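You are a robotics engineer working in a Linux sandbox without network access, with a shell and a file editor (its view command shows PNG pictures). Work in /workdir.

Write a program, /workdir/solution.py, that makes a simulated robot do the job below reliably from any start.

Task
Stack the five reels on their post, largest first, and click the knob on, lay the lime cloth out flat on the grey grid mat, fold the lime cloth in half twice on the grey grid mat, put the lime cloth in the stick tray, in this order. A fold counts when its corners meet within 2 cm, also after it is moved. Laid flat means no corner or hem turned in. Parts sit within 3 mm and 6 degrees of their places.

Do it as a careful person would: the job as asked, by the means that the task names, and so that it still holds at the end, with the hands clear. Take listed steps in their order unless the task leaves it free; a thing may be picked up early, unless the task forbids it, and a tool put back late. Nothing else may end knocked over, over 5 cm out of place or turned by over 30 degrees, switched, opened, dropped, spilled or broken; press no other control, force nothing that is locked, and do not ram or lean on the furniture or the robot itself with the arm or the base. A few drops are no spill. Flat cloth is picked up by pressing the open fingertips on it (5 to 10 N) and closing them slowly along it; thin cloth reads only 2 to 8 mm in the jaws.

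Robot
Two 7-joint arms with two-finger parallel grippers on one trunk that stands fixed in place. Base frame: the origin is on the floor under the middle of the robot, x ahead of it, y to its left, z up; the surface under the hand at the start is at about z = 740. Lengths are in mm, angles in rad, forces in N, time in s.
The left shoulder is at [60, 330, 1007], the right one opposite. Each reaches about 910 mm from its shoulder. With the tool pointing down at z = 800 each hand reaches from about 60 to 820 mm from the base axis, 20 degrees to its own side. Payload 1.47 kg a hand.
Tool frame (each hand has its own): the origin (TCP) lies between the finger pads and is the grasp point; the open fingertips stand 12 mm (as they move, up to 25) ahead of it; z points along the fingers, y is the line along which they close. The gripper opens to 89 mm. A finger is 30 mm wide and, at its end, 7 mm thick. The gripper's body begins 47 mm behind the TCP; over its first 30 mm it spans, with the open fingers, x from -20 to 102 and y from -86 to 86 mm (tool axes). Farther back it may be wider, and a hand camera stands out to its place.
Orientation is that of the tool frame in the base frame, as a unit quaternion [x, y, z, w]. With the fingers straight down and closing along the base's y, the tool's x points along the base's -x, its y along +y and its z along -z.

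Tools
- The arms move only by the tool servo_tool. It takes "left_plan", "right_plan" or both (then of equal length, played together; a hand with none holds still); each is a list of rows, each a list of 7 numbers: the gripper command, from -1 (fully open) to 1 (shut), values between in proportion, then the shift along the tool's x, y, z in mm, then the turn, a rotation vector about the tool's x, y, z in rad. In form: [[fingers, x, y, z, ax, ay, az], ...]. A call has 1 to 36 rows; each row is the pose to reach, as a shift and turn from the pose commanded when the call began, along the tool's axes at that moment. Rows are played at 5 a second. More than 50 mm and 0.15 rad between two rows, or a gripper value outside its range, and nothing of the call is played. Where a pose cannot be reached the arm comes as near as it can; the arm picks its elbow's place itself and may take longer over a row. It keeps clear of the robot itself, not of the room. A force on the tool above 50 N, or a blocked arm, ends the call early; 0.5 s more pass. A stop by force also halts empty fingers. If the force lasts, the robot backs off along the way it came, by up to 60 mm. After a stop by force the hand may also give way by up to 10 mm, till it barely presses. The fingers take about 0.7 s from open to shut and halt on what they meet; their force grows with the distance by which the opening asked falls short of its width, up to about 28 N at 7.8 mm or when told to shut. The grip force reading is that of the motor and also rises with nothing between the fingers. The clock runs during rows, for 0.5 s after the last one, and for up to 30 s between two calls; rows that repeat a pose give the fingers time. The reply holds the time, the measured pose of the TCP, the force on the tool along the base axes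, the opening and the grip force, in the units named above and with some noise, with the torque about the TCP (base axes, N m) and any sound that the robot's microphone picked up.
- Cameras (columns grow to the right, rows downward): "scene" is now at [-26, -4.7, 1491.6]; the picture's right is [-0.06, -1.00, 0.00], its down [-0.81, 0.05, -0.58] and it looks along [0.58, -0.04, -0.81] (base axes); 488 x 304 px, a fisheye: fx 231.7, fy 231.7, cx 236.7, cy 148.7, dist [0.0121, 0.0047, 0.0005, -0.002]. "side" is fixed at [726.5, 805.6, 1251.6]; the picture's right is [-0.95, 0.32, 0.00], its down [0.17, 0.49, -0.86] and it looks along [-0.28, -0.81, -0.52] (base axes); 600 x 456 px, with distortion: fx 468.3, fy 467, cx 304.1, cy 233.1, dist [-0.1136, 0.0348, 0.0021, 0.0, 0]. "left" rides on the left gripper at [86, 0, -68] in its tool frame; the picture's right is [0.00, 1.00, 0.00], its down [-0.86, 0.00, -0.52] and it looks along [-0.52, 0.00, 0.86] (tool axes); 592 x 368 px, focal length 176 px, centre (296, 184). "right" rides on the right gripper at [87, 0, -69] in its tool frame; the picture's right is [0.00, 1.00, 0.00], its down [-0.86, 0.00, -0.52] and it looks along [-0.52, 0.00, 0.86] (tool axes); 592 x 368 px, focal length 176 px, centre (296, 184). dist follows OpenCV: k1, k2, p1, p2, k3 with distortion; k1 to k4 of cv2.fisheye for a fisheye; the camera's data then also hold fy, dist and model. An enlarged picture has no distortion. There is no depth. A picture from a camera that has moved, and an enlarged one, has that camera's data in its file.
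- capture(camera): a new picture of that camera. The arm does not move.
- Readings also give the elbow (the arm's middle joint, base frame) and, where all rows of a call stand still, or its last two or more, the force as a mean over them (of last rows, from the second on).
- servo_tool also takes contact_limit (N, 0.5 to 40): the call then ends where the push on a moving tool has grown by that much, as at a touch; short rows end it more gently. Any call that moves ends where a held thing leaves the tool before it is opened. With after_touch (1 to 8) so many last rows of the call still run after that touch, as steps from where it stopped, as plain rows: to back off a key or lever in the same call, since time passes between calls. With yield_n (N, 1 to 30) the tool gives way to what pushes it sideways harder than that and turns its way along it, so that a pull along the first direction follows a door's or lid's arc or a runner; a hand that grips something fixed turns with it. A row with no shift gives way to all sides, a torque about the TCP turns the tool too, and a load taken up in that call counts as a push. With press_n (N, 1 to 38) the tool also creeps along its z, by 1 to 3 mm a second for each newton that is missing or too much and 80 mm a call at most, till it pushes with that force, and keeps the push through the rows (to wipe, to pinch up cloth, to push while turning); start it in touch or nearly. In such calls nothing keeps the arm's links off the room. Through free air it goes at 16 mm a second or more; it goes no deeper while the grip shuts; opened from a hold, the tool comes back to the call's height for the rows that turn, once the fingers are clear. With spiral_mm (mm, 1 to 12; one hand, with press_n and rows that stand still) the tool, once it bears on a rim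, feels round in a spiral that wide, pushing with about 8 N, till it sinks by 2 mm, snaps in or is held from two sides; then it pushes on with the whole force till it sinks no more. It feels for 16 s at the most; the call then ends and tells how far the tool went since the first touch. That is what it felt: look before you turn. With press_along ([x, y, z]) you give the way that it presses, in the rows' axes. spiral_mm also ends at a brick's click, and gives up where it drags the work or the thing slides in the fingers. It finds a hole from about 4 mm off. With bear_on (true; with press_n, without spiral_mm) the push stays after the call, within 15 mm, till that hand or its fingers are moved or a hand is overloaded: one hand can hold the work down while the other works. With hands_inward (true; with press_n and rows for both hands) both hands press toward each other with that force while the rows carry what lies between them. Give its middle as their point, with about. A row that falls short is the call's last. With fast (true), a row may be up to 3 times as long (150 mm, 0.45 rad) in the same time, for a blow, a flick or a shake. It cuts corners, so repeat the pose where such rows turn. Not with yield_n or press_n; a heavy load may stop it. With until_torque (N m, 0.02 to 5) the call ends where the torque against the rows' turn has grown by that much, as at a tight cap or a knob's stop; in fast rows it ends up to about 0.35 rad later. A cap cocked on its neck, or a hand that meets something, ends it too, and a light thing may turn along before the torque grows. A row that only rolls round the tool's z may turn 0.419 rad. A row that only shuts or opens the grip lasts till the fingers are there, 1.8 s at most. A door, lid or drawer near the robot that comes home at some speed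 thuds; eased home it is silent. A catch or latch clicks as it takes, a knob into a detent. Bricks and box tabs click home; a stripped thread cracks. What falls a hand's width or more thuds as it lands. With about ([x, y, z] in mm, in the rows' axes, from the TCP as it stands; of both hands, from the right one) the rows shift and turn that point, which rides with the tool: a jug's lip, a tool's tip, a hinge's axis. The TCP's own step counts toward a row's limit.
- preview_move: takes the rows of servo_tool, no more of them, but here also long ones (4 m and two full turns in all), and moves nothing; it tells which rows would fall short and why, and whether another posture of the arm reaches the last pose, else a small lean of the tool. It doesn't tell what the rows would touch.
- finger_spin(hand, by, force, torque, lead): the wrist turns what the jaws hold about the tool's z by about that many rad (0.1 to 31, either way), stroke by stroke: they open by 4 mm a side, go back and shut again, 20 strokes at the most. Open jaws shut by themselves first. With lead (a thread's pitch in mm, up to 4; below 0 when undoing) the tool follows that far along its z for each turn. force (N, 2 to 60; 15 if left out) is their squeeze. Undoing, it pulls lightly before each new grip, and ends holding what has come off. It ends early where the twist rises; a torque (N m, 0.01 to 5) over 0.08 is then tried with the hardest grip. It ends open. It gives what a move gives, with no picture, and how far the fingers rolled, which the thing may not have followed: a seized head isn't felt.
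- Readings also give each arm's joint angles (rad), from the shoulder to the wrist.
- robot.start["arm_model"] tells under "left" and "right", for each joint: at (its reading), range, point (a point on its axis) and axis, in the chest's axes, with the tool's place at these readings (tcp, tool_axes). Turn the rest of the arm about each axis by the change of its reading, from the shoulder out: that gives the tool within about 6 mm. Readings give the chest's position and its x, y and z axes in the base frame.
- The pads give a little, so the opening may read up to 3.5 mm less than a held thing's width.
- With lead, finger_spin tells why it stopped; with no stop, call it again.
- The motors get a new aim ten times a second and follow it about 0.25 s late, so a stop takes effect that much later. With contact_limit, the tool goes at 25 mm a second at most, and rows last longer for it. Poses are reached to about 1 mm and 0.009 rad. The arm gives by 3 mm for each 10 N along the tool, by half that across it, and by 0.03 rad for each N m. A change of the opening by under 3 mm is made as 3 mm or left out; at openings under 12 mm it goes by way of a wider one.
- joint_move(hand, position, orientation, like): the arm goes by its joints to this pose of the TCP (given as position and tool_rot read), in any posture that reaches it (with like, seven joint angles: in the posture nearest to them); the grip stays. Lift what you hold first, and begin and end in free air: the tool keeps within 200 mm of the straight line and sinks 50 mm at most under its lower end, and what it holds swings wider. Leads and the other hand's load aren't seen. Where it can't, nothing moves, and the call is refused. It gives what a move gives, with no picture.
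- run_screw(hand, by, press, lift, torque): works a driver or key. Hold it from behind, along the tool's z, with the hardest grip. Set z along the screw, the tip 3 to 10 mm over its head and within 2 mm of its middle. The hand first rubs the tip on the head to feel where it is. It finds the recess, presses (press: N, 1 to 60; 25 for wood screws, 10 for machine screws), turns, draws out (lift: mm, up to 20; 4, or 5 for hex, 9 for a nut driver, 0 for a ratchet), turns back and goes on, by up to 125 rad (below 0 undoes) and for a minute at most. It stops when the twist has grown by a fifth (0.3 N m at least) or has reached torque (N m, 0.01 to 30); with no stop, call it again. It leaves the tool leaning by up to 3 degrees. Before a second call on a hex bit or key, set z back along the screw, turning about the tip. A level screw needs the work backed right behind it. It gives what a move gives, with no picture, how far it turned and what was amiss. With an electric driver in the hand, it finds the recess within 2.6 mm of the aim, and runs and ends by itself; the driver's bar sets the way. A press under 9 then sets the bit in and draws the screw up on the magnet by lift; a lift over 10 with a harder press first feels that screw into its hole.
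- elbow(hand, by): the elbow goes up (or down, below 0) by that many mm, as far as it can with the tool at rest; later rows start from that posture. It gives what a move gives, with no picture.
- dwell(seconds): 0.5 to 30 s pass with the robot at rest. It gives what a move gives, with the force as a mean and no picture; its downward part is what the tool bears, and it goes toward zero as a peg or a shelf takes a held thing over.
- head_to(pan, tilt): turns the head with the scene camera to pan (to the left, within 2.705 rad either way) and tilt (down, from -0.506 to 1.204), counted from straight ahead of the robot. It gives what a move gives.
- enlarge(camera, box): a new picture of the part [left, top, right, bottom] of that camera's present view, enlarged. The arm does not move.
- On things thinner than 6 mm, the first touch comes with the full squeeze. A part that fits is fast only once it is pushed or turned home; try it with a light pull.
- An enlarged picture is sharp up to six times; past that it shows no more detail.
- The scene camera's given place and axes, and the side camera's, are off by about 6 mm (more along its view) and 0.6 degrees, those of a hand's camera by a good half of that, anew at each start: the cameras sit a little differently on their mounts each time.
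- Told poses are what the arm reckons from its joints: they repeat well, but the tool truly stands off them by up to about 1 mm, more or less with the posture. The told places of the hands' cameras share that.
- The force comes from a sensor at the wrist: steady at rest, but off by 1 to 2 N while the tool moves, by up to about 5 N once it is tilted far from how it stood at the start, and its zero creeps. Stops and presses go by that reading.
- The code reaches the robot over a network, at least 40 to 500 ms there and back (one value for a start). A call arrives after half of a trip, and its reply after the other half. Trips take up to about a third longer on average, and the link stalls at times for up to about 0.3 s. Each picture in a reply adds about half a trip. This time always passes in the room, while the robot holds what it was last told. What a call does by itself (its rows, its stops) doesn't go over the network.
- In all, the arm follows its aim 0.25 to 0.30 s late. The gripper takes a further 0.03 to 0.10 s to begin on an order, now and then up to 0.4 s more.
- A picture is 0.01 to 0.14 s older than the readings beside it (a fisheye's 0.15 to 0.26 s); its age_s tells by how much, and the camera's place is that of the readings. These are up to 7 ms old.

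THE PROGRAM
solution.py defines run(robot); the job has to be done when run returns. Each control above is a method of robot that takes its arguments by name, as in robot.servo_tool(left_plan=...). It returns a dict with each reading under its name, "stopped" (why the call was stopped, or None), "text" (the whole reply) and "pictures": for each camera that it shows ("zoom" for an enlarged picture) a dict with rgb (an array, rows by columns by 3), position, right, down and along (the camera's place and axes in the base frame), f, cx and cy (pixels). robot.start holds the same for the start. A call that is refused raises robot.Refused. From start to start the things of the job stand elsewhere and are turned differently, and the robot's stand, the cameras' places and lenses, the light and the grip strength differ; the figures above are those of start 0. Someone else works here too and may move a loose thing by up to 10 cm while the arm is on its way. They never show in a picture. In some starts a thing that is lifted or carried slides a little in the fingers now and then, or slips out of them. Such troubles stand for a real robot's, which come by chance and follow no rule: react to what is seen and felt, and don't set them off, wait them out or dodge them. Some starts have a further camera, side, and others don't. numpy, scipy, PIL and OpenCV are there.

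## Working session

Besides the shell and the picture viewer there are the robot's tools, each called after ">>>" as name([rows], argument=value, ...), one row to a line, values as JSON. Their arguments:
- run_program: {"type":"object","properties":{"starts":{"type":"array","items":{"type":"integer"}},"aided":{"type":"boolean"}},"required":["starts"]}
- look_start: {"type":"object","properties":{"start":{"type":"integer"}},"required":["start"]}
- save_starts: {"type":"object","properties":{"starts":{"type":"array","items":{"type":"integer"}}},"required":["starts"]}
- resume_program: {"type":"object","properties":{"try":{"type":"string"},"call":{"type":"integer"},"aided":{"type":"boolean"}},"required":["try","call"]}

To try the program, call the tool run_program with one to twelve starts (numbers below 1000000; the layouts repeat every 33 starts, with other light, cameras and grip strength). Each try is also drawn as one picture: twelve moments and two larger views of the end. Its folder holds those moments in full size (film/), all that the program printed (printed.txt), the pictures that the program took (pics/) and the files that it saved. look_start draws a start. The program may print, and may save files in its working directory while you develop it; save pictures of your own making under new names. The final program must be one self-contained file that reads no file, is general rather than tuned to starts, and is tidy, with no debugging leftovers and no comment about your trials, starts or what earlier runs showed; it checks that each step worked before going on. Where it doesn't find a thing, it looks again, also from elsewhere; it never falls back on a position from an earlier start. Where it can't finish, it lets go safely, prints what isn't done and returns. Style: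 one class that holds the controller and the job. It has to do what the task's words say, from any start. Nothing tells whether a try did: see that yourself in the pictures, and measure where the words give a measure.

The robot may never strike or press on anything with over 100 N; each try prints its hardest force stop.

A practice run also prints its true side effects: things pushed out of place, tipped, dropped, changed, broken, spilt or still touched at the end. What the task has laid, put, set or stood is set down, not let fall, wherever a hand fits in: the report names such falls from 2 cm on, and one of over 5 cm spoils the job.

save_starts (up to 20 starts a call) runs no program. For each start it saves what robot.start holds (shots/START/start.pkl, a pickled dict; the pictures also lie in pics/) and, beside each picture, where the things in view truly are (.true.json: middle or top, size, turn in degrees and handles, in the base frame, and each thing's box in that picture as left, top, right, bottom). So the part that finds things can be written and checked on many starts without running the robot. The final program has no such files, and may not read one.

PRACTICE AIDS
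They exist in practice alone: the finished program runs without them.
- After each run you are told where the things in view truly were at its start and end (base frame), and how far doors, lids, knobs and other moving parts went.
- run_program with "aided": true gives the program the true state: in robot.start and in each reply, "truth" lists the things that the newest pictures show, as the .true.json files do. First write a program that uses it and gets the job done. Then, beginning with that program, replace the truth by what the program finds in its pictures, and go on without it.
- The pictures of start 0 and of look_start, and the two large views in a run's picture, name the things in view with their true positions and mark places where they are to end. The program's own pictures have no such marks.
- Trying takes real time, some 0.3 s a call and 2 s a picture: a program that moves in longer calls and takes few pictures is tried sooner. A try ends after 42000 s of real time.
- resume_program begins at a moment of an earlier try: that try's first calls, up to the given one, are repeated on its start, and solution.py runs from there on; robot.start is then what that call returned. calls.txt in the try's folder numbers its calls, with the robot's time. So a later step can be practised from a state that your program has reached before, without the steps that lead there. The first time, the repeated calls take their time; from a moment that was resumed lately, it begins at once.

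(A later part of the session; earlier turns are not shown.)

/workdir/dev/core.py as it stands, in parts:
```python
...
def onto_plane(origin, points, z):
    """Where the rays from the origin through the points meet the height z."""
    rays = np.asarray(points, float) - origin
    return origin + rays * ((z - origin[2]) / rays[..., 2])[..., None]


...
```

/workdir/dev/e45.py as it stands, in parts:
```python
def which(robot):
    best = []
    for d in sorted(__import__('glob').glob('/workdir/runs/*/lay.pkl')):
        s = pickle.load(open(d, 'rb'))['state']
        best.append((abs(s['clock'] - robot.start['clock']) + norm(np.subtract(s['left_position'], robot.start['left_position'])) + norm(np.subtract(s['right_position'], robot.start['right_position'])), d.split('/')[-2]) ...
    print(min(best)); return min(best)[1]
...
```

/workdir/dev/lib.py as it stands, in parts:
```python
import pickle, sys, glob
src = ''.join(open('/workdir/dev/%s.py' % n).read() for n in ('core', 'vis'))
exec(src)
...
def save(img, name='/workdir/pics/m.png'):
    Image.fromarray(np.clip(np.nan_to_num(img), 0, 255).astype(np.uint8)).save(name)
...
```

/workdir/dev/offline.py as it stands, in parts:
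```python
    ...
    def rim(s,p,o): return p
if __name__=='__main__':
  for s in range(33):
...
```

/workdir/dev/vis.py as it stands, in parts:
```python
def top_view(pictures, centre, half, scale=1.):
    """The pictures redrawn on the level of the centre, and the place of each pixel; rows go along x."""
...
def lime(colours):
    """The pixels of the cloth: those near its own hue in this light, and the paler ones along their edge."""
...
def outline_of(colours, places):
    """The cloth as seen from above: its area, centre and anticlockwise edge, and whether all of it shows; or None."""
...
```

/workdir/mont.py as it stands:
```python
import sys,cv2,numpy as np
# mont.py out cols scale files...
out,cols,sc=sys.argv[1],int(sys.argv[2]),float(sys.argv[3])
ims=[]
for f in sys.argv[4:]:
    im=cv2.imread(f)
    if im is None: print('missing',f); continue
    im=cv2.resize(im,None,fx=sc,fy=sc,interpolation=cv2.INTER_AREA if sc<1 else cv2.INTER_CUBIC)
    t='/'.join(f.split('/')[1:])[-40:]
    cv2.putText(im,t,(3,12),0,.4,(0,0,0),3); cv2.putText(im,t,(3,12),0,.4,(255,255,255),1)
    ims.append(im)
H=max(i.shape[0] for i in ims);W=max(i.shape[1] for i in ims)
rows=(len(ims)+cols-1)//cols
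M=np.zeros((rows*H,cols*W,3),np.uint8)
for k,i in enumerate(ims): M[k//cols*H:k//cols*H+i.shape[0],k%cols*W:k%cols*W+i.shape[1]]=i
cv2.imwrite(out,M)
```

>>> run_program(starts=[100,101,102,103,104,105,106,107,108,110,111,112])

```text
start 100: the program ran to its end; ended at 484 s after 291 calls; force stops 0; side effects: none; picture: runs/069_start100/film.png
truly, at the start (base frame, mm): ribbon post middle [320.0, 19.0, 794.0], turned 80.0 degrees; purple satin reel middle [489.0, -420.0, 748.0], turned 21.0 degrees; orange satin reel middle [509.0, 211.0, 748.0], turned 13.0 degrees; red satin reel middle [342.0, -217.0, 748.0], turned -124.0 degrees; teal satin reel middle [457.0, 135.0, 748.0], turned -86.0 degrees; pink satin reel middle [877.0, -324.0, 748.0], turned -176.0 degrees; post knob middle [602.0, -418.0, 750.0], turned 140.0 degrees; lime cloth middle [573.0, -147.0, 742.0], its own corners [[381.0, -36.0, 741.0], [460.0, -327.0, 743.0], [755.0, -254.0, 743.0], [676.0, 38.0, 745.0]], 100% lying open; grey grid mat top [635.0, -155.0, 742.0], turned 90.0 degrees; stick tray top [695.0, 172.0, 744.0], turned -92.0 degrees; stick tray middle [695.0, 172.0, 752.0], turned -92.0 degrees; red tape gun middle [466.0, 494.0, 769.0], turned 10.0 degrees
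truly, at the end (base frame, mm): ribbon post middle [321.0, 18.0, 794.0], turned 80.0 degrees; purple satin reel middle [321.0, 18.0, 764.0], turned -158.0 degrees; orange satin reel middle [321.0, 18.0, 780.0], turned 3.0 degrees; red satin reel middle [321.0, 18.0, 796.0], turned -94.0 degrees; teal satin reel middle [321.0, 18.0, 812.0], turned -77.0 degrees; pink satin reel middle [321.0, 18.0, 828.0], turned -103.0 degrees; post knob middle [321.0, 18.0, 847.0], turned -149.0 degrees; lime cloth middle [690.0, 168.0, 747.0], its own corners [[767.0, 100.0, 748.0], [766.0, 101.0, 745.0], [767.0, 97.0, 746.0], [755.0, 99.0, 747.0]], 27% lying open; grey grid mat top [635.0, -155.0, 742.0], turned 90.0 degrees; stick tray top [695.0, 172.0, 744.0], turned -92.0 degrees; brown shipping carton back bottom flap middle [408.0, 720.0, 752.0], turned to 0.0 degrees (shut 90.0, open 0.0); brown shipping carton right bottom flap middle [412.0, 685.0, 745.0], turned to -0.0 degrees (shut 90.0, open 0.0); red tape gun middle [466.0, 494.0, 769.0], turned 10.0 degrees; brown shipping carton back wall middle [502.0, 720.0, 752.0], turned to 178.0 degrees (shut 90.0, open 0.0)
truly, parts that move: brown shipping carton back bottom flap turns from 90 (shut) to 0 (open) degrees: 0 at the start, 0 to 0 on the way, 0 at the end; brown shipping carton right bottom flap turns from 90 (shut) to 0 (open) degrees: -0 at the start, -0 to -0 on the way, -0 at the end; brown shipping carton back wall turns from 90 (shut) to 0 (open) degrees: 178 at the start, 178 to 178 on the way, 178 at the end; brown shipping carton right top flap turns from 90 (shut) to 0 (open) degrees: -0 at the start, -0 to -0 on the way, -0 at the end

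start 101: the program ran to its end; ended at 470 s after 265 calls; force stops 0; side effects: none; picture: runs/069_start101/film.png
truly, at the start (base frame, mm): ribbon post middle [384.0, -170.0, 794.0], turned -32.0 degrees; purple satin reel middle [307.0, -349.0, 748.0], turned 108.0 degrees; orange satin reel middle [490.0, 60.0, 748.0], turned -114.0 degrees; red satin reel middle [589.0, -554.0, 748.0], turned -48.0 degrees; teal satin reel middle [443.0, 199.0, 748.0], turned 90.0 degrees; pink satin reel middle [457.0, -470.0, 748.0], turned -68.0 degrees; post knob middle [522.0, -535.0, 750.0], turned -54.0 degrees; lime cloth middle [649.0, -202.0, 742.0], its own corners [[432.0, -159.0, 743.0], [601.0, -410.0, 741.0], [856.0, -245.0, 741.0], [687.0, 5.0, 744.0]], 100% lying open; grey grid mat top [635.0, -205.0, 742.0], turned 90.0 degrees; stick tray top [724.0, 145.0, 744.0], turned -87.0 degrees
truly, at the end (base frame, mm): ribbon post middle [386.0, -170.0, 794.0], turned -32.0 degrees; purple satin reel middle [385.0, -169.0, 764.0], turned 126.0 degrees; orange satin reel middle [386.0, -169.0, 780.0], turned -113.0 degrees; red satin reel middle [386.0, -169.0, 796.0], turned 14.0 degrees; teal satin reel middle [386.0, -169.0, 812.0], turned 75.0 degrees; pink satin reel middle [386.0, -170.0, 828.0], turned 69.0 degrees; post knob middle [386.0, -170.0, 848.0], turned 44.0 degrees; lime cloth middle [717.0, 141.0, 747.0], its own corners [[799.0, 71.0, 747.0], [792.0, 75.0, 745.0], [793.0, 73.0, 746.0], [785.0, 69.0, 746.0]], 27% lying open; grey grid mat top [635.0, -205.0, 742.0], turned 90.0 degrees; stick tray top [724.0, 145.0, 744.0], turned -87.0 degrees; brown shipping carton back bottom flap middle [408.0, 670.0,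 752.0], turned to 0.0 degrees (shut 90.0, open 0.0); brown shipping carton right bottom flap middle [412.0, 635.0, 745.0], turned to -0.0 degrees (shut 90.0, open 0.0); brown shipping carton back wall middle [502.0, 670.0, 752.0], turned to 178.0 degrees (shut 90.0, open 0.0)
truly, parts that move: brown shipping carton back bottom flap turns from 90 (shut) to 0 (open) degrees: 0 at the start, 0 to 0 on the way, 0 at the end; brown shipping carton right bottom flap turns from 90 (shut) to 0 (open) degrees: -0 at the start, -0 to -0 on the way, -0 at the end; brown shipping carton back wall turns from 90 (shut) to 0 (open) degrees: 178 at the start, 178 to 178 on the way, 178 at the end; brown shipping carton front bottom flap turns from 90 (shut) to 0 (open) degrees: 0 at the start, 0 to 0 on the way, 0 at the end; brown shipping carton left bottom flap turns from 90 (shut) to 0 (open) degrees: 0 at the start, 0 to 0 on the way, 0 at the end; brown shipping carton right wall turns from 90 (shut) to 0 (open) degrees: 2 at the start, 2 to 2 on the way, 2 at the end; brown shipping carton right top flap turns from 90 (shut) to 0 (open) degrees: -0 at the start, -0 to -0 on the way, -0 at the end

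start 102: the program ran to its end; ended at 473 s after 253 calls; force stops 0; side effects: none; picture: runs/069_start102/film.png
truly, at the start (base frame, mm): ribbon post middle [318.0, 161.0, 794.0], turned -91.0 degrees; purple satin reel middle [535.0, -385.0, 748.0], turned 10.0 degrees; orange satin reel middle [374.0, -50.0, 748.0], turned -8.0 degrees; red satin reel middle [377.0, -178.0, 748.0], turned 31.0 degrees; teal satin reel middle [489.0, 247.0, 748.0], turned -4.0 degrees; pink satin reel middle [544.0, -313.0, 748.0], turned 133.0 degrees; post knob middle [877.0, -278.0, 750.0], turned -114.0 degrees; lime cloth middle [628.0, -20.0, 742.0], its own corners [[460.0, 125.0, 743.0], [483.0, -176.0, 743.0], [786.0, -159.0, 743.0], [763.0, 142.0, 745.0]], 100% lying open; grey grid mat top [635.0, -55.0, 742.0], turned 90.0 degrees; stick tray top [666.0, 278.0, 744.0], turned -92.0 degrees; stick tray middle [666.0, 278.0, 752.0], turned -92.0 degrees
truly, at the end (base frame, mm): ribbon post middle [317.0, 160.0, 794.0], turned -90.0 degrees; purple satin reel middle [317.0, 160.0, 764.0], turned 74.0 degrees; orange satin reel middle [317.0, 161.0, 780.0], turned 45.0 degrees; red satin reel middle [317.0, 161.0, 796.0], turned 84.0 degrees; teal satin reel middle [318.0, 161.0, 812.0], turned -1.0 degrees; pink satin reel middle [317.0, 161.0, 828.0], turned -164.0 degrees; post knob middle [317.0, 160.0, 847.0], turned -50.0 degrees; lime cloth middle [663.0, 276.0, 748.0], its own corners [[739.0, 204.0, 748.0], [734.0, 203.0, 745.0], [735.0, 201.0, 746.0], [728.0, 204.0, 747.0]], 27% lying open; grey grid mat top [635.0, -55.0, 742.0], turned 90.0 degrees; stick tray top [666.0, 278.0, 744.0], turned -92.0 degrees; brown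 shipping carton right bottom flap middle [412.0, 785.0, 745.0], turned to -0.0 degrees (shut 90.0, open 0.0); red tape gun middle [466.0, 594.0, 769.0], turned 10.0 degrees; brown shipping carton back bottom flap middle [408.0, 820.0, 752.0], turned to 0.0 degrees (shut 90.0, open 0.0)
truly, parts that move: brown shipping carton right bottom flap turns from 90 (shut) to 0 (open) degrees: -0 at the start, -0 to -0 on the way, -0 at the end; brown shipping carton back bottom flap turns from 90 (shut) to 0 (open) degrees: 0 at the start, 0 to 0 on the way, 0 at the end; brown shipping carton right top flap turns from 90 (shut) to 0 (open) degrees: -0 at the start, -0 to -0 on the way, -0 at the end

start 103: the program ran to its end; ended at 404 s after 252 calls; force stops 0; side effects: none; picture: runs/069_start103/film.png
truly, at the start (base frame, mm): ribbon post middle [370.0, 16.0, 794.0], turned 168.0 degrees; purple satin reel middle [389.0, -351.0, 748.0], turned -113.0 degrees; orange satin reel middle [294.0, 137.0, 748.0], turned 19.0 degrees; red satin reel middle [364.0, -437.0, 748.0], turned -143.0 degrees; teal satin reel middle [494.0, 170.0, 748.0], turned -127.0 degrees; pink satin reel middle [770.0, -414.0, 748.0], turned -111.0 degrees; post knob middle [595.0, -442.0, 750.0], turned -164.0 degrees; lime cloth middle [602.0, -122.0, 742.0], its own corners [[431.0, 20.0, 742.0], [461.0, -281.0, 743.0], [763.0, -258.0, 743.0], [734.0, 43.0, 745.0]], 100% lying open; grey grid mat top [635.0, -155.0, 742.0], turned 90.0 degrees; stick tray top [718.0, 174.0, 744.0], turned -88.0 degrees; stick tray middle [718.0, 174.0, 752.0], turned -88.0 degrees; yellow painting t-shirt middle [590.0, -769.0, 765.0], its own corners (two of the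 hem, then the upper outer ends) [[580.0, -792.0, 741.0], [574.0, -769.0, 793.0], [540.0, -853.0, 741.0], [550.0, -673.0, 741.0]], the middle of its top edge [717.0, -830.0, 747.0], 21% lying open
truly, at the end (base frame, mm): ribbon post middle [371.0, 16.0, 794.0], turned 168.0 degrees; purple satin reel middle [371.0, 16.0, 764.0], turned -77.0 degrees; orange satin reel middle [371.0, 16.0, 780.0], turned 8.0 degrees; red satin reel middle [371.0, 16.0, 796.0], turned -93.0 degrees; teal satin reel middle [371.0, 16.0, 812.0], turned -124.0 degrees; pink satin reel middle [370.0, 16.0, 828.0], turned -62.0 degrees; post knob middle [371.0, 16.0, 847.0], turned -110.0 degrees; lime cloth middle [721.0, 164.0, 748.0], its own corners [[812.0, 118.0, 748.0], [807.0, 107.0, 745.0], [809.0, 103.0, 746.0], [797.0, 111.0, 747.0]], 28% lying open; grey grid mat top [635.0, -155.0, 742.0], turned 90.0 degrees; stick tray top [718.0, 174.0, 744.0], turned -88.0 degrees; brown shipping carton back bottom flap middle [408.0, 720.0, 752.0], turned to 0.0 degrees (shut 90.0, open 0.0); brown shipping carton right bottom flap middle [412.0, 685.0, 745.0], turned to -0.0 degrees (shut 90.0, open 0.0); red tape gun middle [466.0, 494.0, 769.0], turned 10.0 degrees; brown shipping carton back wall middle [502.0, 720.0, 752.0], turned to 178.0 degrees (shut 90.0, open 0.0)
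truly, parts that move: brown shipping carton back bottom flap turns from 90 (shut) to 0 (open) degrees: 0 at the start, 0 to 0 on the way, 0 at the end; brown shipping carton right bottom flap turns from 90 (shut) to 0 (open) degrees: -0 at the start, -0 to -0 on the way, -0 at the end; brown shipping carton back wall turns from 90 (shut) to 0 (open) degrees: 178 at the start, 178 to 178 on the way, 178 at the end; brown shipping carton right top flap turns from 90 (shut) to 0 (open) degrees: -0 at the start, -0 to -0 on the way, -0 at the end

start 104: the program ran to its end; ended at 487 s after 266 calls; force stops 0; side effects: none; picture: runs/069_start104/film.png
truly, at the start (base frame, mm): ribbon post middle [408.0, 219.0, 794.0], turned 77.0 degrees; purple satin reel middle [378.0, -79.0, 748.0], turned 126.0 degrees; orange satin reel middle [379.0, 120.0, 748.0], turned 167.0 degrees; red satin reel middle [580.0, -288.0, 748.0], turned 105.0 degrees; teal satin reel middle [470.0, 330.0, 748.0], turned 160.0 degrees; pink satin reel middle [663.0, -311.0, 748.0], turned -3.0 degrees; post knob middle [464.0, -327.0, 750.0], turned -172.0 degrees; lime cloth middle [646.0, -68.0, 742.0], its own corners [[439.0, 11.0, 743.0], [563.0, -264.0, 741.0], [842.0, -146.0, 742.0], [719.0, 130.0, 745.0]], 100% lying open; grey grid mat top [635.0, -55.0, 742.0], turned 90.0 degrees; stick tray top [662.0, 279.0, 744.0], turned -95.0 degrees; stick tray middle [662.0, 279.0, 752.0], turned -95.0 degrees; yellow painting t-shirt middle [590.0, -669.0, 765.0], its own corners (two of the hem, then the upper outer ends) [[580.0, -692.0, 741.0], [574.0, -669.0, 793.0], [540.0, -753.0, 741.0], [550.0, -573.0, 741.0]], the middle of its top edge [717.0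, -730.0, 747.0], 21% lying open
truly, at the end (base frame, mm): ribbon post middle [409.0, 218.0, 794.0], turned 77.0 degrees; purple satin reel middle [409.0, 217.0, 764.0], turned -167.0 degrees; orange satin reel middle [409.0, 217.0, 780.0], turned 163.0 degrees; red satin reel middle [409.0, 218.0, 796.0], turned 162.0 degrees; teal satin reel middle [409.0, 218.0, 812.0], turned -173.0 degrees; pink satin reel middle [408.0, 218.0, 828.0], turned 39.0 degrees; post knob middle [409.0, 218.0, 847.0], turned -110.0 degrees; lime cloth middle [657.0, 276.0, 748.0], its own corners [[726.0, 199.0, 748.0], [728.0, 201.0, 745.0], [728.0, 197.0, 746.0], [715.0, 200.0, 747.0]], 27% lying open; grey grid mat top [635.0, -55.0, 742.0], turned 90.0 degrees; stick tray top [662.0, 279.0, 744.0], turned -95.0 degrees; brown shipping carton right bottom flap middle [412.0, 785.0, 745.0], turned to -0.0 degrees (shut 90.0, open 0.0); red tape gun middle [466.0, 594.0, 769.0], turned 10.0 degrees; brown shipping carton back bottom flap middle [408.0, 820.0, 752.0], turned to 0.0 degrees (shut 90.0, open 0.0)
truly, parts that move: brown shipping carton right bottom flap turns from 90 (shut) to 0 (open) degrees: -0 at the start, -0 to -0 on the way, -0 at the end; brown shipping carton back bottom flap turns from 90 (shut) to 0 (open) degrees: 0 at the start, 0 to 0 on the way, 0 at the end; brown shipping carton right top flap turns from 90 (shut) to 0 (open) degrees: -0 at the start, -0 to -0 on the way, -0 at the end

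start 105: the program ran to its end; ended at 385 s after 253 calls; force stops 0; side effects: none; picture: runs/069_start105/film.png
truly, at the start (base frame, mm): ribbon post middle [398.0, -103.0, 794.0], turned -30.0 degrees; purple satin reel middle [788.0, -332.0, 748.0], turned 85.0 degrees; orange satin reel middle [409.0, 265.0, 748.0], turned -1.0 degrees; red satin reel middle [673.0, -346.0, 748.0], turned 72.0 degrees; teal satin reel middle [427.0, 341.0, 748.0], turned -60.0 degrees; pink satin reel middle [486.0, -306.0, 748.0], turned -3.0 degrees; post knob middle [426.0, -321.0, 750.0], turned 101.0 degrees; lime cloth middle [629.0, -31.0, 742.0], its own corners [[418.0, 36.0, 741.0], [558.0, -232.0, 743.0], [830.0, -97.0, 743.0], [689.0, 170.0, 742.0]], 100% lying open; grey grid mat top [635.0, -55.0, 742.0], turned 90.0 degrees; stick tray top [697.0, 289.0, 744.0], turned -91.0 degrees; yellow painting t-shirt middle [590.0, -669.0, 765.0], its own corners (two of the hem, then the upper outer ends) [[580.0, -692.0, 741.0], [574.0, -669.0, 793.0], [540.0, -753.0, 741.0], [550.0, -573.0, 741.0]], the middle of its top edge [717.0, -730.0, 747.0], 21% lying open; stick tray middle [697.0, 289.0, 752.0], turned -91.0 degrees; red tape gun middle [466.0, 594.0, 769.0], turned 10.0 degrees; shipping label middle [702.0, 575.0, 815.0], turned -90.0 degrees
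truly, at the end (base frame, mm): ribbon post middle [400.0, -104.0, 794.0], turned -29.0 degrees; purple satin reel middle [401.0, -104.0, 764.0], turned 160.0 degrees; orange satin reel middle [401.0, -104.0, 780.0], turned -27.0 degrees; red satin reel middle [401.0, -104.0, 796.0], turned 121.0 degrees; teal satin reel middle [401.0, -105.0, 812.0], turned -87.0 degrees; pink satin reel middle [400.0, -105.0, 828.0], turned 5.0 degrees; post knob middle [400.0, -104.0, 848.0], turned 106.0 degrees; lime cloth middle [692.0, 285.0, 748.0], its own corners [[767.0, 215.0, 748.0], [767.0, 216.0, 745.0], [768.0, 213.0, 746.0], [756.0, 215.0, 747.0]], 27% lying open; grey grid mat top [635.0, -55.0, 742.0], turned 90.0 degrees; stick tray top [697.0, 289.0, 744.0], turned -91.0 degrees; brown shipping carton right bottom flap middle [412.0, 785.0, 745.0], turned to -0.0 degrees (shut 90.0, open 0.0); red tape gun middle [466.0, 594.0, 769.0], turned 10.0 degrees; brown shipping carton back bottom flap middle [408.0, 820.0, 752.0], turned to 0.0 degrees (shut 90.0, open 0.0)
truly, parts that move: brown shipping carton right bottom flap turns from 90 (shut) to 0 (open) degrees: -0 at the start, -0 to -0 on the way, -0 at the end; brown shipping carton back bottom flap turns from 90 (shut) to 0 (open) degrees: 0 at the start, 0 to 0 on the way, 0 at the end; brown shipping carton right top flap turns from 90 (shut) to 0 (open) degrees: -0 at the start, -0 to -0 on the way, -0 at the end

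start 106: the program ran to its end; ended at 479 s after 279 calls; force stops 0; side effects: none; picture: runs/069_start106/film.png
truly, at the start (base frame, mm): ribbon post middle [380.0, 125.0, 794.0], turned 61.0 degrees; purple satin reel middle [544.0, -413.0, 748.0], turned -10.0 degrees; orange satin reel middle [396.0, 324.0, 748.0], turned 148.0 degrees; red satin reel middle [418.0, -192.0, 748.0], turned -58.0 degrees; teal satin reel middle [319.0, 295.0, 748.0], turned 52.0 degrees; pink satin reel middle [690.0, -274.0, 748.0], turned 98.0 degrees; post knob middle [479.0, -295.0, 750.0], turned -162.0 degrees; lime cloth middle [647.0, -50.0, 742.0], its own corners [[486.0, 103.0, 743.0], [495.0, -199.0, 743.0], [798.0, -197.0, 743.0], [790.0, 105.0, 745.0]], 100% lying open; grey grid mat top [635.0, -55.0, 742.0], turned 90.0 degrees; stick tray top [597.0, 295.0, 744.0], turned 93.0 degrees; stick tray middle [597.0, 295.0, 752.0], turned 93.0 degrees; red tape gun middle [466.0, 594.0, 769.0], turned 10.0 degrees; shipping label middle [702.0, 575.0, 815.0], turned -90.0 degrees; label feeder middle [728.0, 575.0, 777.0], turned -90.0 degrees
truly, at the end (base frame, mm): ribbon post middle [380.0, 124.0, 794.0], turned 61.0 degrees; purple satin reel middle [380.0, 124.0, 764.0], turned 58.0 degrees; orange satin reel middle [381.0, 125.0, 780.0], turned 143.0 degrees; red satin reel middle [381.0, 124.0, 796.0], turned -10.0 degrees; teal satin reel middle [380.0, 125.0, 812.0], turned 32.0 degrees; pink satin reel middle [380.0, 125.0, 828.0], turned 153.0 degrees; post knob middle [380.0, 124.0, 847.0], turned -125.0 degrees; lime cloth middle [600.0, 288.0, 748.0], its own corners [[690.0, 239.0, 748.0], [680.0, 227.0, 745.0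], [682.0, 224.0, 746.0], [677.0, 233.0, 747.0]], 28% lying open; grey grid mat top [635.0, -55.0, 742.0], turned 90.0 degrees; stick tray top [597.0, 295.0, 744.0], turned 93.0 degrees; brown shipping carton right bottom flap middle [412.0, 785.0, 745.0], turned to -0.0 degrees (shut 90.0, open 0.0); red tape gun middle [466.0, 594.0, 769.0], turned 10.0 degrees; brown shipping carton back bottom flap middle [408.0, 820.0, 752.0], turned to 0.0 degrees (shut 90.0, open 0.0)
truly, parts that move: brown shipping carton right bottom flap turns from 90 (shut) to 0 (open) degrees: -0 at the start, -0 to -0 on the way, -0 at the end; brown shipping carton back bottom flap turns from 90 (shut) to 0 (open) degrees: 0 at the start, 0 to 0 on the way, 0 at the end; brown shipping carton right top flap turns from 90 (shut) to 0 (open) degrees: -0 at the start, -0 to -0 on the way, -0 at the end; brown shipping carton back top flap turns from 90 (shut) to 0 (open) degrees: 0 at the start, 0 to 0 on the way, 0 at the end

start 107: the program ran to its end; ended at 399 s after 254 calls; force stops 0; side effects: none; picture: runs/069_start107/film.png
truly, at the start (base frame, mm): ribbon post middle [460.0, 185.0, 794.0], turned -73.0 degrees; purple satin reel middle [621.0, -325.0, 748.0], turned 4.0 degrees; orange satin reel middle [367.0, 30.0, 748.0], turned -27.0 degrees; red satin reel middle [489.0, -325.0, 748.0], turned -115.0 degrees; teal satin reel middle [468.0, 303.0, 748.0], turned 63.0 degrees; pink satin reel middle [399.0, -233.0, 748.0], turned -51.0 degrees; post knob middle [751.0, -301.0, 750.0], turned -149.0 degrees; lime cloth middle [650.0, -61.0, 742.0], its own corners [[507.0, 109.0, 743.0], [482.0, -193.0, 743.0], [784.0, -223.0, 743.0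], [808.0, 78.0, 745.0]], 100% lying open; grey grid mat top [635.0, -55.0, 742.0], turned 90.0 degrees; stick tray top [675.0, 275.0, 744.0], turned -91.0 degrees; stick tray middle [675.0, 275.0, 752.0], turned -91.0 degrees
truly, at the end (base frame, mm): ribbon post middle [461.0, 185.0, 794.0], turned -75.0 degrees; purple satin reel middle [461.0, 185.0, 764.0], turned 50.0 degrees; orange satin reel middle [461.0, 185.0, 780.0], turned -24.0 degrees; red satin reel middle [461.0, 185.0, 796.0], turned -79.0 degrees; teal satin reel middle [461.0, 185.0, 812.0], turned 77.0 degrees; pink satin reel middle [460.0, 185.0, 828.0], turned -12.0 degrees; post knob middle [461.0, 185.0, 847.0], turned -105.0 degrees; lime cloth middle [675.0, 270.0, 748.0], its own corners [[757.0, 208.0, 748.0], [753.0, 203.0, 745.0], [755.0, 200.0, 746.0], [746.0, 209.0, 747.0]], 27% lying open; grey grid mat top [635.0, -55.0, 742.0], turned 90.0 degrees; stick tray top [675.0, 275.0, 744.0], turned -91.0 degrees; brown shipping carton right bottom flap middle [412.0, 785.0, 745.0], turned to -0.0 degrees (shut 90.0, open 0.0); red tape gun middle [466.0, 594.0, 769.0], turned 10.0 degrees; brown shipping carton back bottom flap middle [408.0, 820.0, 752.0], turned to 0.0 degrees (shut 90.0, open 0.0)
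truly, parts that move: brown shipping carton right bottom flap turns from 90 (shut) to 0 (open) degrees: -0 at the start, -0 to -0 on the way, -0 at the end; brown shipping carton back bottom flap turns from 90 (shut) to 0 (open) degrees: 0 at the start, 0 to 0 on the way, 0 at the end; brown shipping carton right top flap turns from 90 (shut) to 0 (open) degrees: -0 at the start, -0 to -0 on the way, -0 at the end

start 108: the program ran to its end; ended at 454 s after 257 calls; force stops 0; side effects: none; picture: runs/069_start108/film.png
truly, at the start (base frame, mm): ribbon post middle [397.0, 255.0, 794.0], turned -34.0 degrees; purple satin reel middle [553.0, -371.0, 748.0], turned 69.0 degrees; orange satin reel middle [419.0, 4.0, 748.0], turned 179.0 degrees; red satin reel middle [310.0, -262.0, 748.0], turned -68.0 degrees; teal satin reel middle [595.0, 181.0, 748.0], turned -41.0 degrees; pink satin reel middle [894.0, -367.0, 748.0], turned 137.0 degrees; post knob middle [711.0, -328.0, 750.0], turned -4.0 degrees; lime cloth middle [724.0, -100.0, 742.0], its own corners [[547.0, 34.0, 743.0], [590.0, -266.0, 743.0], [891.0, -228.0, 741.0], [848.0, 71.0, 745.0]], 100% lying open; grey grid mat top [685.0, -105.0, 742.0], turned 90.0 degrees; stick tray top [765.0, 238.0, 744.0], turned -95.0 degrees; yellow painting t-shirt middle [640.0, -719.0, 765.0], its own corners (two of the hem, then the upper outer ends) [[630.0, -742.0, 741.0], [624.0, -719.0, 793.0], [590.0, -803.0, 741.0], [600.0, -623.0, 741.0]], the middle of its top edge [767.0, -780.0, 747.0], 21% lying open; stick tray middle [765.0, 238.0, 752.0], turned -95.0 degrees
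truly, at the end (base frame, mm): ribbon post middle [399.0, 254.0, 794.0], turned -34.0 degrees; purple satin reel middle [399.0, 254.0, 764.0], turned 129.0 degrees; orange satin reel middle [398.0, 254.0, 780.0], turned -108.0 degrees; red satin reel middle [398.0, 254.0, 796.0], turned 34.0 degrees; teal satin reel middle [398.0, 254.0, 812.0], turned 1.0 degrees; pink satin reel middle [399.0, 254.0, 828.0], turned -162.0 degrees; post knob middle [399.0, 254.0, 847.0], turned 36.0 degrees; lime cloth middle [768.0, 234.0, 747.0], its own corners [[848.0, 168.0, 748.0], [845.0, 167.0, 745.0], [847.0, 165.0, 746.0], [837.0, 168.0, 747.0]], 27% lying open; grey grid mat top [685.0, -105.0, 742.0], turned 90.0 degrees; stick tray top [765.0, 238.0, 744.0], turned -95.0 degrees; brown shipping carton right bottom flap middle [462.0, 735.0, 745.0], turned to -0.0 degrees (shut 90.0, open 0.0); brown shipping carton back bottom flap middle [458.0, 770.0, 752.0], turned to 0.0 degrees (shut 90.0, open 0.0)
truly, parts that move: brown shipping carton right bottom flap turns from 90 (shut) to 0 (open) degrees: -0 at the start, -0 to -0 on the way, -0 at the end; brown shipping carton back bottom flap turns from 90 (shut) to 0 (open) degrees: 0 at the start, 0 to 0 on the way, 0 at the end; brown shipping carton right top flap turns from 90 (shut) to 0 (open) degrees: -0 at the start, -0 to -0 on the way, -0 at the end

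start 110: the program ran to its end; ended at 516 s after 273 calls; force stops 0; side effects: none; picture: runs/069_start110/film.png
truly, at the start (base frame, mm): ribbon post middle [400.0, -76.0, 794.0], turned -130.0 degrees; purple satin reel middle [562.0, -356.0, 748.0], turned -89.0 degrees; orange satin reel middle [384.0, 322.0, 748.0], turned -166.0 degrees; red satin reel middle [415.0, -263.0, 748.0], turned 116.0 degrees; teal satin reel middle [472.0, 186.0, 748.0], turned -130.0 degrees; pink satin reel middle [523.0, -429.0, 748.0], turned 137.0 degrees; post knob middle [574.0, -419.0, 750.0], turned -97.0 degrees; lime cloth middle [633.0, -75.0, 742.0], its own corners [[457.0, 61.0, 743.0], [497.0, -239.0, 743.0], [799.0, -205.0, 743.0], [759.0, 94.0, 745.0]], 100% lying open; grey grid mat top [635.0, -55.0, 742.0], turned 90.0 degrees; stick tray top [666.0, 280.0, 744.0], turned -87.0 degrees; stick tray middle [666.0, 280.0, 752.0], turned -87.0 degrees
truly, at the end (base frame, mm): ribbon post middle [400.0, -76.0, 794.0], turned -130.0 degrees; purple satin reel middle [400.0, -76.0, 764.0], turned -47.0 degrees; orange satin reel middle [400.0, -75.0, 780.0], turned 165.0 degrees; red satin reel middle [400.0, -75.0, 796.0], turned 129.0 degrees; teal satin reel middle [400.0, -76.0, 812.0], turned -139.0 degrees; pink satin reel middle [400.0, -76.0, 828.0], turned -171.0 degrees; post knob middle [400.0, -76.0, 847.0], turned -25.0 degrees; lime cloth middle [662.0, 276.0, 747.0], its own corners [[746.0, 209.0, 748.0], [739.0, 214.0, 745.0], [739.0, 211.0, 746.0], [732.0, 205.0, 746.0]], 27% lying open; grey grid mat top [635.0, -55.0, 742.0], turned 90.0 degrees; stick tray top [666.0, 280.0, 744.0], turned -87.0 degrees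; brown shipping carton right bottom flap middle [412.0, 785.0, 745.0], turned to -0.0 degrees (shut 90.0, open 0.0); red tape gun middle [466.0, 594.0, 769.0], turned 10.0 degrees; brown shipping carton back bottom flap middle [408.0, 820.0, 752.0], turned to 0.0 degrees (shut 90.0, open 0.0)
truly, parts that move: brown shipping carton right bottom flap turns from 90 (shut) to 0 (open) degrees: -0 at the start, -0 to -0 on the way, -0 at the end; brown shipping carton back bottom flap turns from 90 (shut) to 0 (open) degrees: 0 at the start, 0 to 0 on the way, 0 at the end; brown shipping carton right top flap turns from 90 (shut) to 0 (open) degrees: -0 at the start, -0 to -0 on the way, -0 at the end; brown shipping carton right wall turns from 90 (shut) to 0 (open) degrees: 2 at the start, 2 to 2 on the way, 2 at the end

start 111: the program ran to its end; ended at 407 s after 251 calls; force stops 0; side effects: none; picture: runs/069_start111/film.png
truly, at the start (base frame, mm): ribbon post middle [369.0, 263.0, 794.0], turned -114.0 degrees; purple satin reel middle [910.0, -260.0, 748.0], turned 47.0 degrees; orange satin reel middle [368.0, 34.0, 748.0], turned 105.0 degrees; red satin reel middle [574.0, -345.0, 748.0], turned 5.0 degrees; teal satin reel middle [465.0, 340.0, 748.0], turned 55.0 degrees; pink satin reel middle [588.0, -447.0, 748.0], turned -36.0 degrees; post knob middle [501.0, -344.0, 750.0], turned 179.0 degrees; lime cloth middle [661.0, -49.0, 742.0], its own corners [[448.0, 12.0, 743.0], [596.0, -252.0, 742.0], [862.0, -109.0, 741.0], [716.0, 154.0, 745.0]], 100% lying open; grey grid mat top [635.0, -55.0, 742.0], turned 90.0 degrees; stick tray top [674.0, 273.0, 744.0], turned -92.0 degrees; stick tray middle [674.0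, 273.0, 752.0], turned -92.0 degrees
truly, at the end (base frame, mm): ribbon post middle [370.0, 262.0, 794.0], turned -114.0 degrees; purple satin reel middle [369.0, 262.0, 764.0], turned 111.0 degrees; orange satin reel middle [370.0, 262.0, 780.0], turned 117.0 degrees; red satin reel middle [370.0, 262.0, 796.0], turned 63.0 degrees; teal satin reel middle [370.0, 262.0, 812.0], turned 43.0 degrees; pink satin reel middle [370.0, 262.0, 828.0], turned 39.0 degrees; post knob middle [370.0, 262.0, 847.0], turned -85.0 degrees; lime cloth middle [666.0, 267.0, 748.0], its own corners [[749.0, 208.0, 745.0], [716.0, 180.0, 745.0], [732.0, 179.0, 745.0], [740.0, 206.0, 745.0]], 29% lying open; grey grid mat top [635.0, -55.0, 742.0], turned 90.0 degrees; stick tray top [674.0, 273.0, 744.0], turned -92.0 degrees; brown shipping carton right bottom flap middle [412.0, 785.0, 745.0], turned to -0.0 degrees (shut 90.0, open 0.0); red tape gun middle [466.0, 594.0, 769.0], turned 10.0 degrees; brown shipping carton back bottom flap middle [408.0, 820.0, 752.0], turned to 0.0 degrees (shut 90.0, open 0.0)
truly, parts that move: brown shipping carton right bottom flap turns from 90 (shut) to 0 (open) degrees: -0 at the start, -0 to -0 on the way, -0 at the end; brown shipping carton back bottom flap turns from 90 (shut) to 0 (open) degrees: 0 at the start, 0 to 0 on the way, 0 at the end; brown shipping carton right top flap turns from 90 (shut) to 0 (open) degrees: -0 at the start, -0 to -0 on the way, -0 at the end

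start 112: the program ran to its end; ended at 415 s after 252 calls; force stops 0; side effects: none; picture: runs/069_start112/film.png
truly, at the start (base frame, mm): ribbon post middle [399.0, -134.0, 794.0], turned -28.0 degrees; purple satin reel middle [419.0, -249.0, 748.0], turned -174.0 degrees; orange satin reel middle [417.0, 132.0, 748.0], turned -85.0 degrees; red satin reel middle [515.0, -453.0, 748.0], turned 55.0 degrees; teal satin reel middle [464.0, 47.0, 748.0], turned -145.0 degrees; pink satin reel middle [789.0, -433.0, 748.0], turned -119.0 degrees; post knob middle [406.0, -320.0, 750.0], turned -99.0 degrees; lime cloth middle [667.0, -174.0, 742.0], its own corners [[491.0, -39.0, 743.0], [532.0, -339.0, 743.0], [833.0, -303.0, 743.0], [792.0, -4.0, 745.0]], 100% lying open; grey grid mat top [685.0, -155.0, 742.0], turned 90.0 degrees; stick tray top [713.0, 173.0, 744.0], turned -92.0 degrees; stick tray middle [713.0, 173.0, 752.0], turned -92.0 degrees
truly, at the end (base frame, mm): ribbon post middle [399.0, -134.0, 794.0], turned -28.0 degrees; purple satin reel middle [399.0, -135.0, 764.0], turned 163.0 degrees; orange satin reel middle [399.0, -135.0, 780.0], turned -79.0 degrees; red satin reel middle [399.0, -135.0, 796.0], turned 120.0 degrees; teal satin reel middle [399.0, -135.0, 812.0], turned -125.0 degrees; pink satin reel middle [399.0, -134.0, 828.0], turned -71.0 degrees; post knob middle [399.0, -134.0, 847.0], turned -76.0 degrees; lime cloth middle [707.0, 168.0, 747.0], its own corners [[786.0, 94.0, 747.0], [778.0, 98.0, 745.0], [778.0, 97.0, 746.0], [772.0, 91.0, 746.0]], 27% lying open; grey grid mat top [685.0, -155.0, 742.0], turned 90.0 degrees; stick tray top [713.0, 173.0, 744.0], turned -92.0 degrees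; brown shipping carton back bottom flap middle [458.0, 720.0, 752.0], turned to 0.0 degrees (shut 90.0, open 0.0); brown shipping carton right bottom flap middle [462.0, 685.0, 745.0], turned to -0.0 degrees (shut 90.0, open 0.0)
truly, parts that move: brown shipping carton back bottom flap turns from 90 (shut) to 0 (open) degrees: 0 at the start, 0 to 0 on the way, 0 at the end; brown shipping carton right bottom flap turns from 90 (shut) to 0 (open) degrees: -0 at the start, -0 to -0 on the way, -0 at the end; brown shipping carton right top flap turns from 90 (shut) to 0 (open) degrees: -0 at the start, -0 to -0 on the way, -0 at the end
```

```bash
cd /workdir && cp solution.py dev/baseline_069.py; cat runs/069_start*/printed.txt; ls runs/069_start111 runs/069_start111/film; ls runs/069_start111/pics | tail -12; tail -62 runs/069_start111/calls.txt | cut -c1-150
```

```text
runs/069_start111:
calls.txt
film
film.png
pics
printed.txt
solution.py

runs/069_start111/film:
00_0s.png
01_25s.png
02_50s.png
03_69s.png
04_92s.png
05_117s.png
06_149s.png
07_186s.png
08_232s.png
09_270s.png
10_337s.png
11_407s.png
224_zoom.json
224_zoom.png
227_zoom.json
227_zoom.png
245_zoom.json
245_zoom.png
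271_zoom.json
271_zoom.png
276_zoom.json
276_zoom.png
289_zoom.json
289_zoom.png
190 270.6 s enlarge
191 270.7 s enlarge
192 270.8 s enlarge
193 273.0 s servo_tool
194 275.8 s joint_move
195 275.9 s enlarge
196 279.1 s joint_move
197 281.0 s servo_tool
198 284.1 s joint_move
199 285.9 s servo_tool
200 287.3 s servo_tool
201 288.5 s servo_tool
202 289.9 s servo_tool
203 293.0 s servo_tool
204 293.8 s servo_tool
205 295.4 s servo_tool
206 296.9 s servo_tool
207 298.7 s servo_tool
208 302.1 s joint_move
209 303.5 s servo_tool
210 307.1 s joint_move
211 307.2 s enlarge
212 310.6 s joint_move
213 312.6 s servo_tool
214 316.4 s joint_move
215 318.3 s servo_tool
216 319.5 s servo_tool
217 320.5 s servo_tool
218 322.0 s servo_tool
219 329.4 s servo_tool
220 337.4 s servo_tool
221 341.6 s servo_tool
222 342.7 s servo_tool
223 344.1 s servo_tool
224 345.7 s servo_tool
225 348.9 s joint_move
226 356.7 s servo_tool
227 357.7 s servo_tool
228 360.0 s servo_tool
229 361.4 s servo_tool
230 363.0 s servo_tool
231 367.0 s joint_move
232 370.3 s joint_move
233 372.2 s servo_tool
234 372.2 s enlarge
235 373.4 s servo_tool
236 376.1 s joint_move
237 378.4 s joint_move
238 378.5 s enlarge
239 381.0 s joint_move
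240 383.5 s servo_tool
241 384.5 s servo_tool
242 385.9 s servo_tool
243 388.6 s servo_tool
244 392.0 s servo_tool
245 397.4 s servo_tool
246 398.7 s servo_tool
247 400.4 s servo_tool
248 402.1 s servo_tool
249 403.9 s joint_move
250 404.0 s enlarge
251 407.1 s joint_move
```

View /workdir/runs/069_start111/film.png

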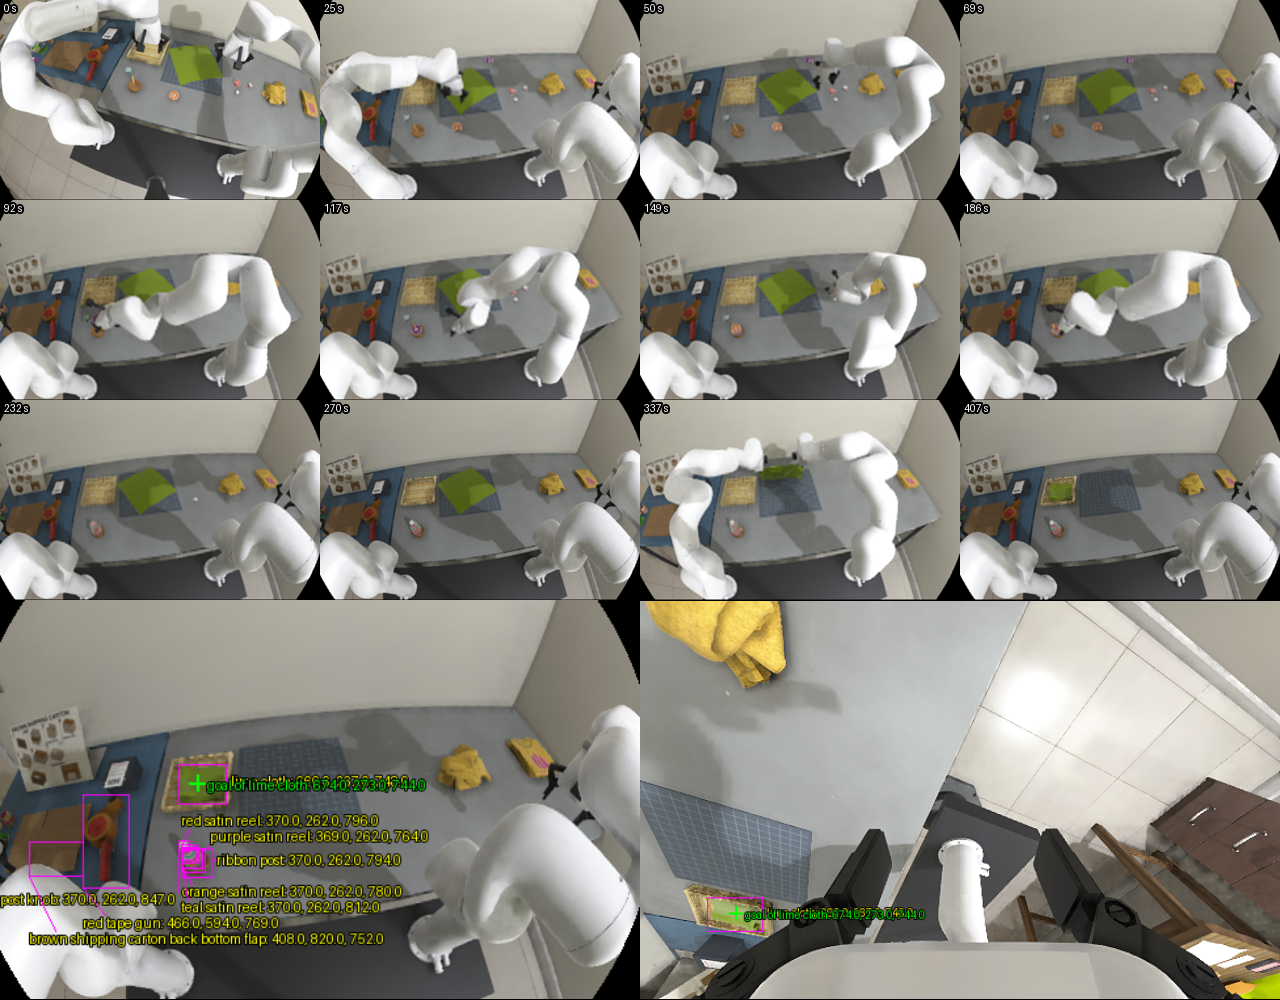

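```bash
cd /workdir && ls runs/069_start111/pics | grep png | tail -8 | tr '\n' ' '; python3 mont.py pics/m.png 2 0.8 $(ls runs/069_start111/pics/*_zoom.png | tail -5 | sed -n '1,3p;5p')
```

```text
222_zoom.png 223_zoom.png 224_zoom.png 227_zoom.png 245_zoom.png 271_zoom.png 276_zoom.png 289_zoom.png 
```

View /workdir/pics/m.png

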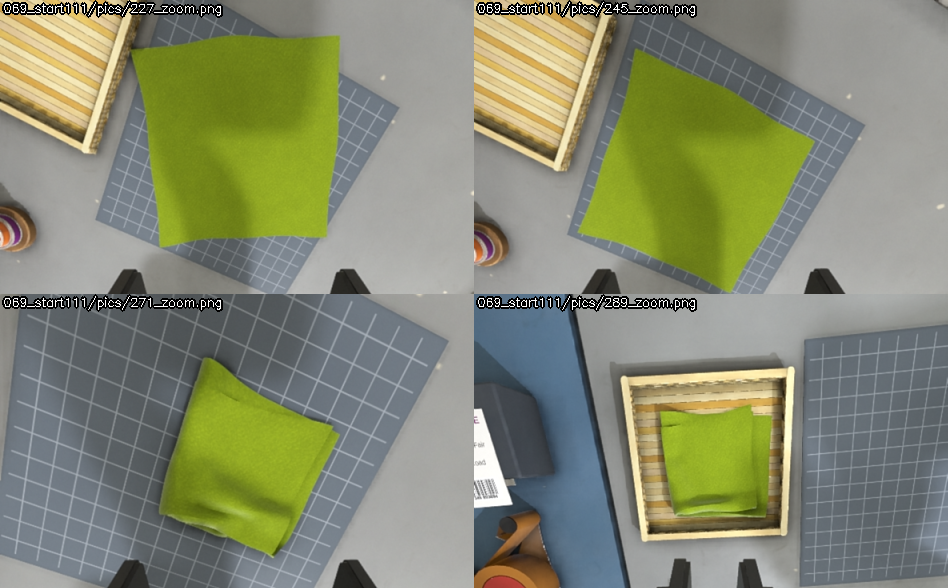

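```bash
cd /workdir && cat dev/lib.py | head -30; cat > dev/packs.py <<'E'
import sys,glob,json; sys.path.insert(0,'/workdir/dev')
from lib import *
from PIL import Image
def load(f):
    d=json.load(open(f.replace('.png','.json'))); d['rgb']=np.array(Image.open(f).convert('RGB')); d['position']=np.array(d['position'],float); d['axes']=np.array([d['right'],d['down'],d['along']]).T; return d
def tile(f,z,half=105,sc=1.5,label=''):
    p=load(f); c=onto_plane(p['position'],p['position']+p['axes']@np.array([(p['rgb'].shape[1]/2-p['cx'])/p['f'],(p['rgb'].shape[0]/2-p['cy'])/p['f'],1]),z)
    o=outline_of(*top_view([p],c,300)); col,_=top_view([p],o.centre,half,sc)
    im=np.nan_to_num(col[::-1,::-1]); g=np.median(im[lime(im)],0)[1]
    im=np.ascontiguousarray(np.clip((im-g*.45)*(215/g/.55),0,255).astype(np.uint8)); cv2.putText(im,label,(2,14),0,.5,(255,0,0),2); return im,o
if __name__=='__main__':
    T=[]
    for d in sorted(glob.glob('/workdir/runs/%s_start*'%sys.argv[1])):
        fs=sorted(glob.glob(d+'/pics/*_zoom.png'),key=lambda f:int(f.split('/')[-1].split('_')[0]))
        T+=[tile(fs[-3],746,label=d[-3:])[0],tile(fs[-1],748)[0]]
    while len(T)%4: T.append(T[0]*0)
    R=[np.hstack(T[i:i+4]) for i in range(0,len(T),4)]
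    Image.fromarray(np.vstack(R[:3])).save('/workdir/pics/m.png')
    if R[3:]: Image.fromarray(np.vstack(R[3:])).save('/workdir/pics/m2.png')
E
python3 dev/packs.py 069
```

```text
import pickle, sys, glob
src = ''.join(open('/workdir/dev/%s.py' % n).read() for n in ('core', 'vis'))
exec(src)
from PIL import Image
np.set_printoptions(precision=1, suppress=True, linewidth=200)
def save(img, name='/workdir/pics/m.png'):
    Image.fromarray(np.clip(np.nan_to_num(img), 0, 255).astype(np.uint8)).save(name)
def mosaic(pics, z=756):
    xs, ys = np.arange(230, 1000.), np.arange(-680, 480.)
    x, y = np.meshgrid(xs, ys, indexing='ij'); places = np.stack([x, y, np.full_like(x, z)], -1)
    out = np.full(places.shape, np.nan, np.float32); best = np.full(x.shape, -1e9)
    for p in pics:
        c = sample(p, places); u, v = project(p, places); h, w = p['rgb'].shape[:2]
        m = np.minimum(np.minimum(u, w - u), np.minimum(v, h - v)); take = (m > best) & ~np.isnan(c[..., 0])
        out[take] = c[take]; best[take] = m[take]
    return out, places
```

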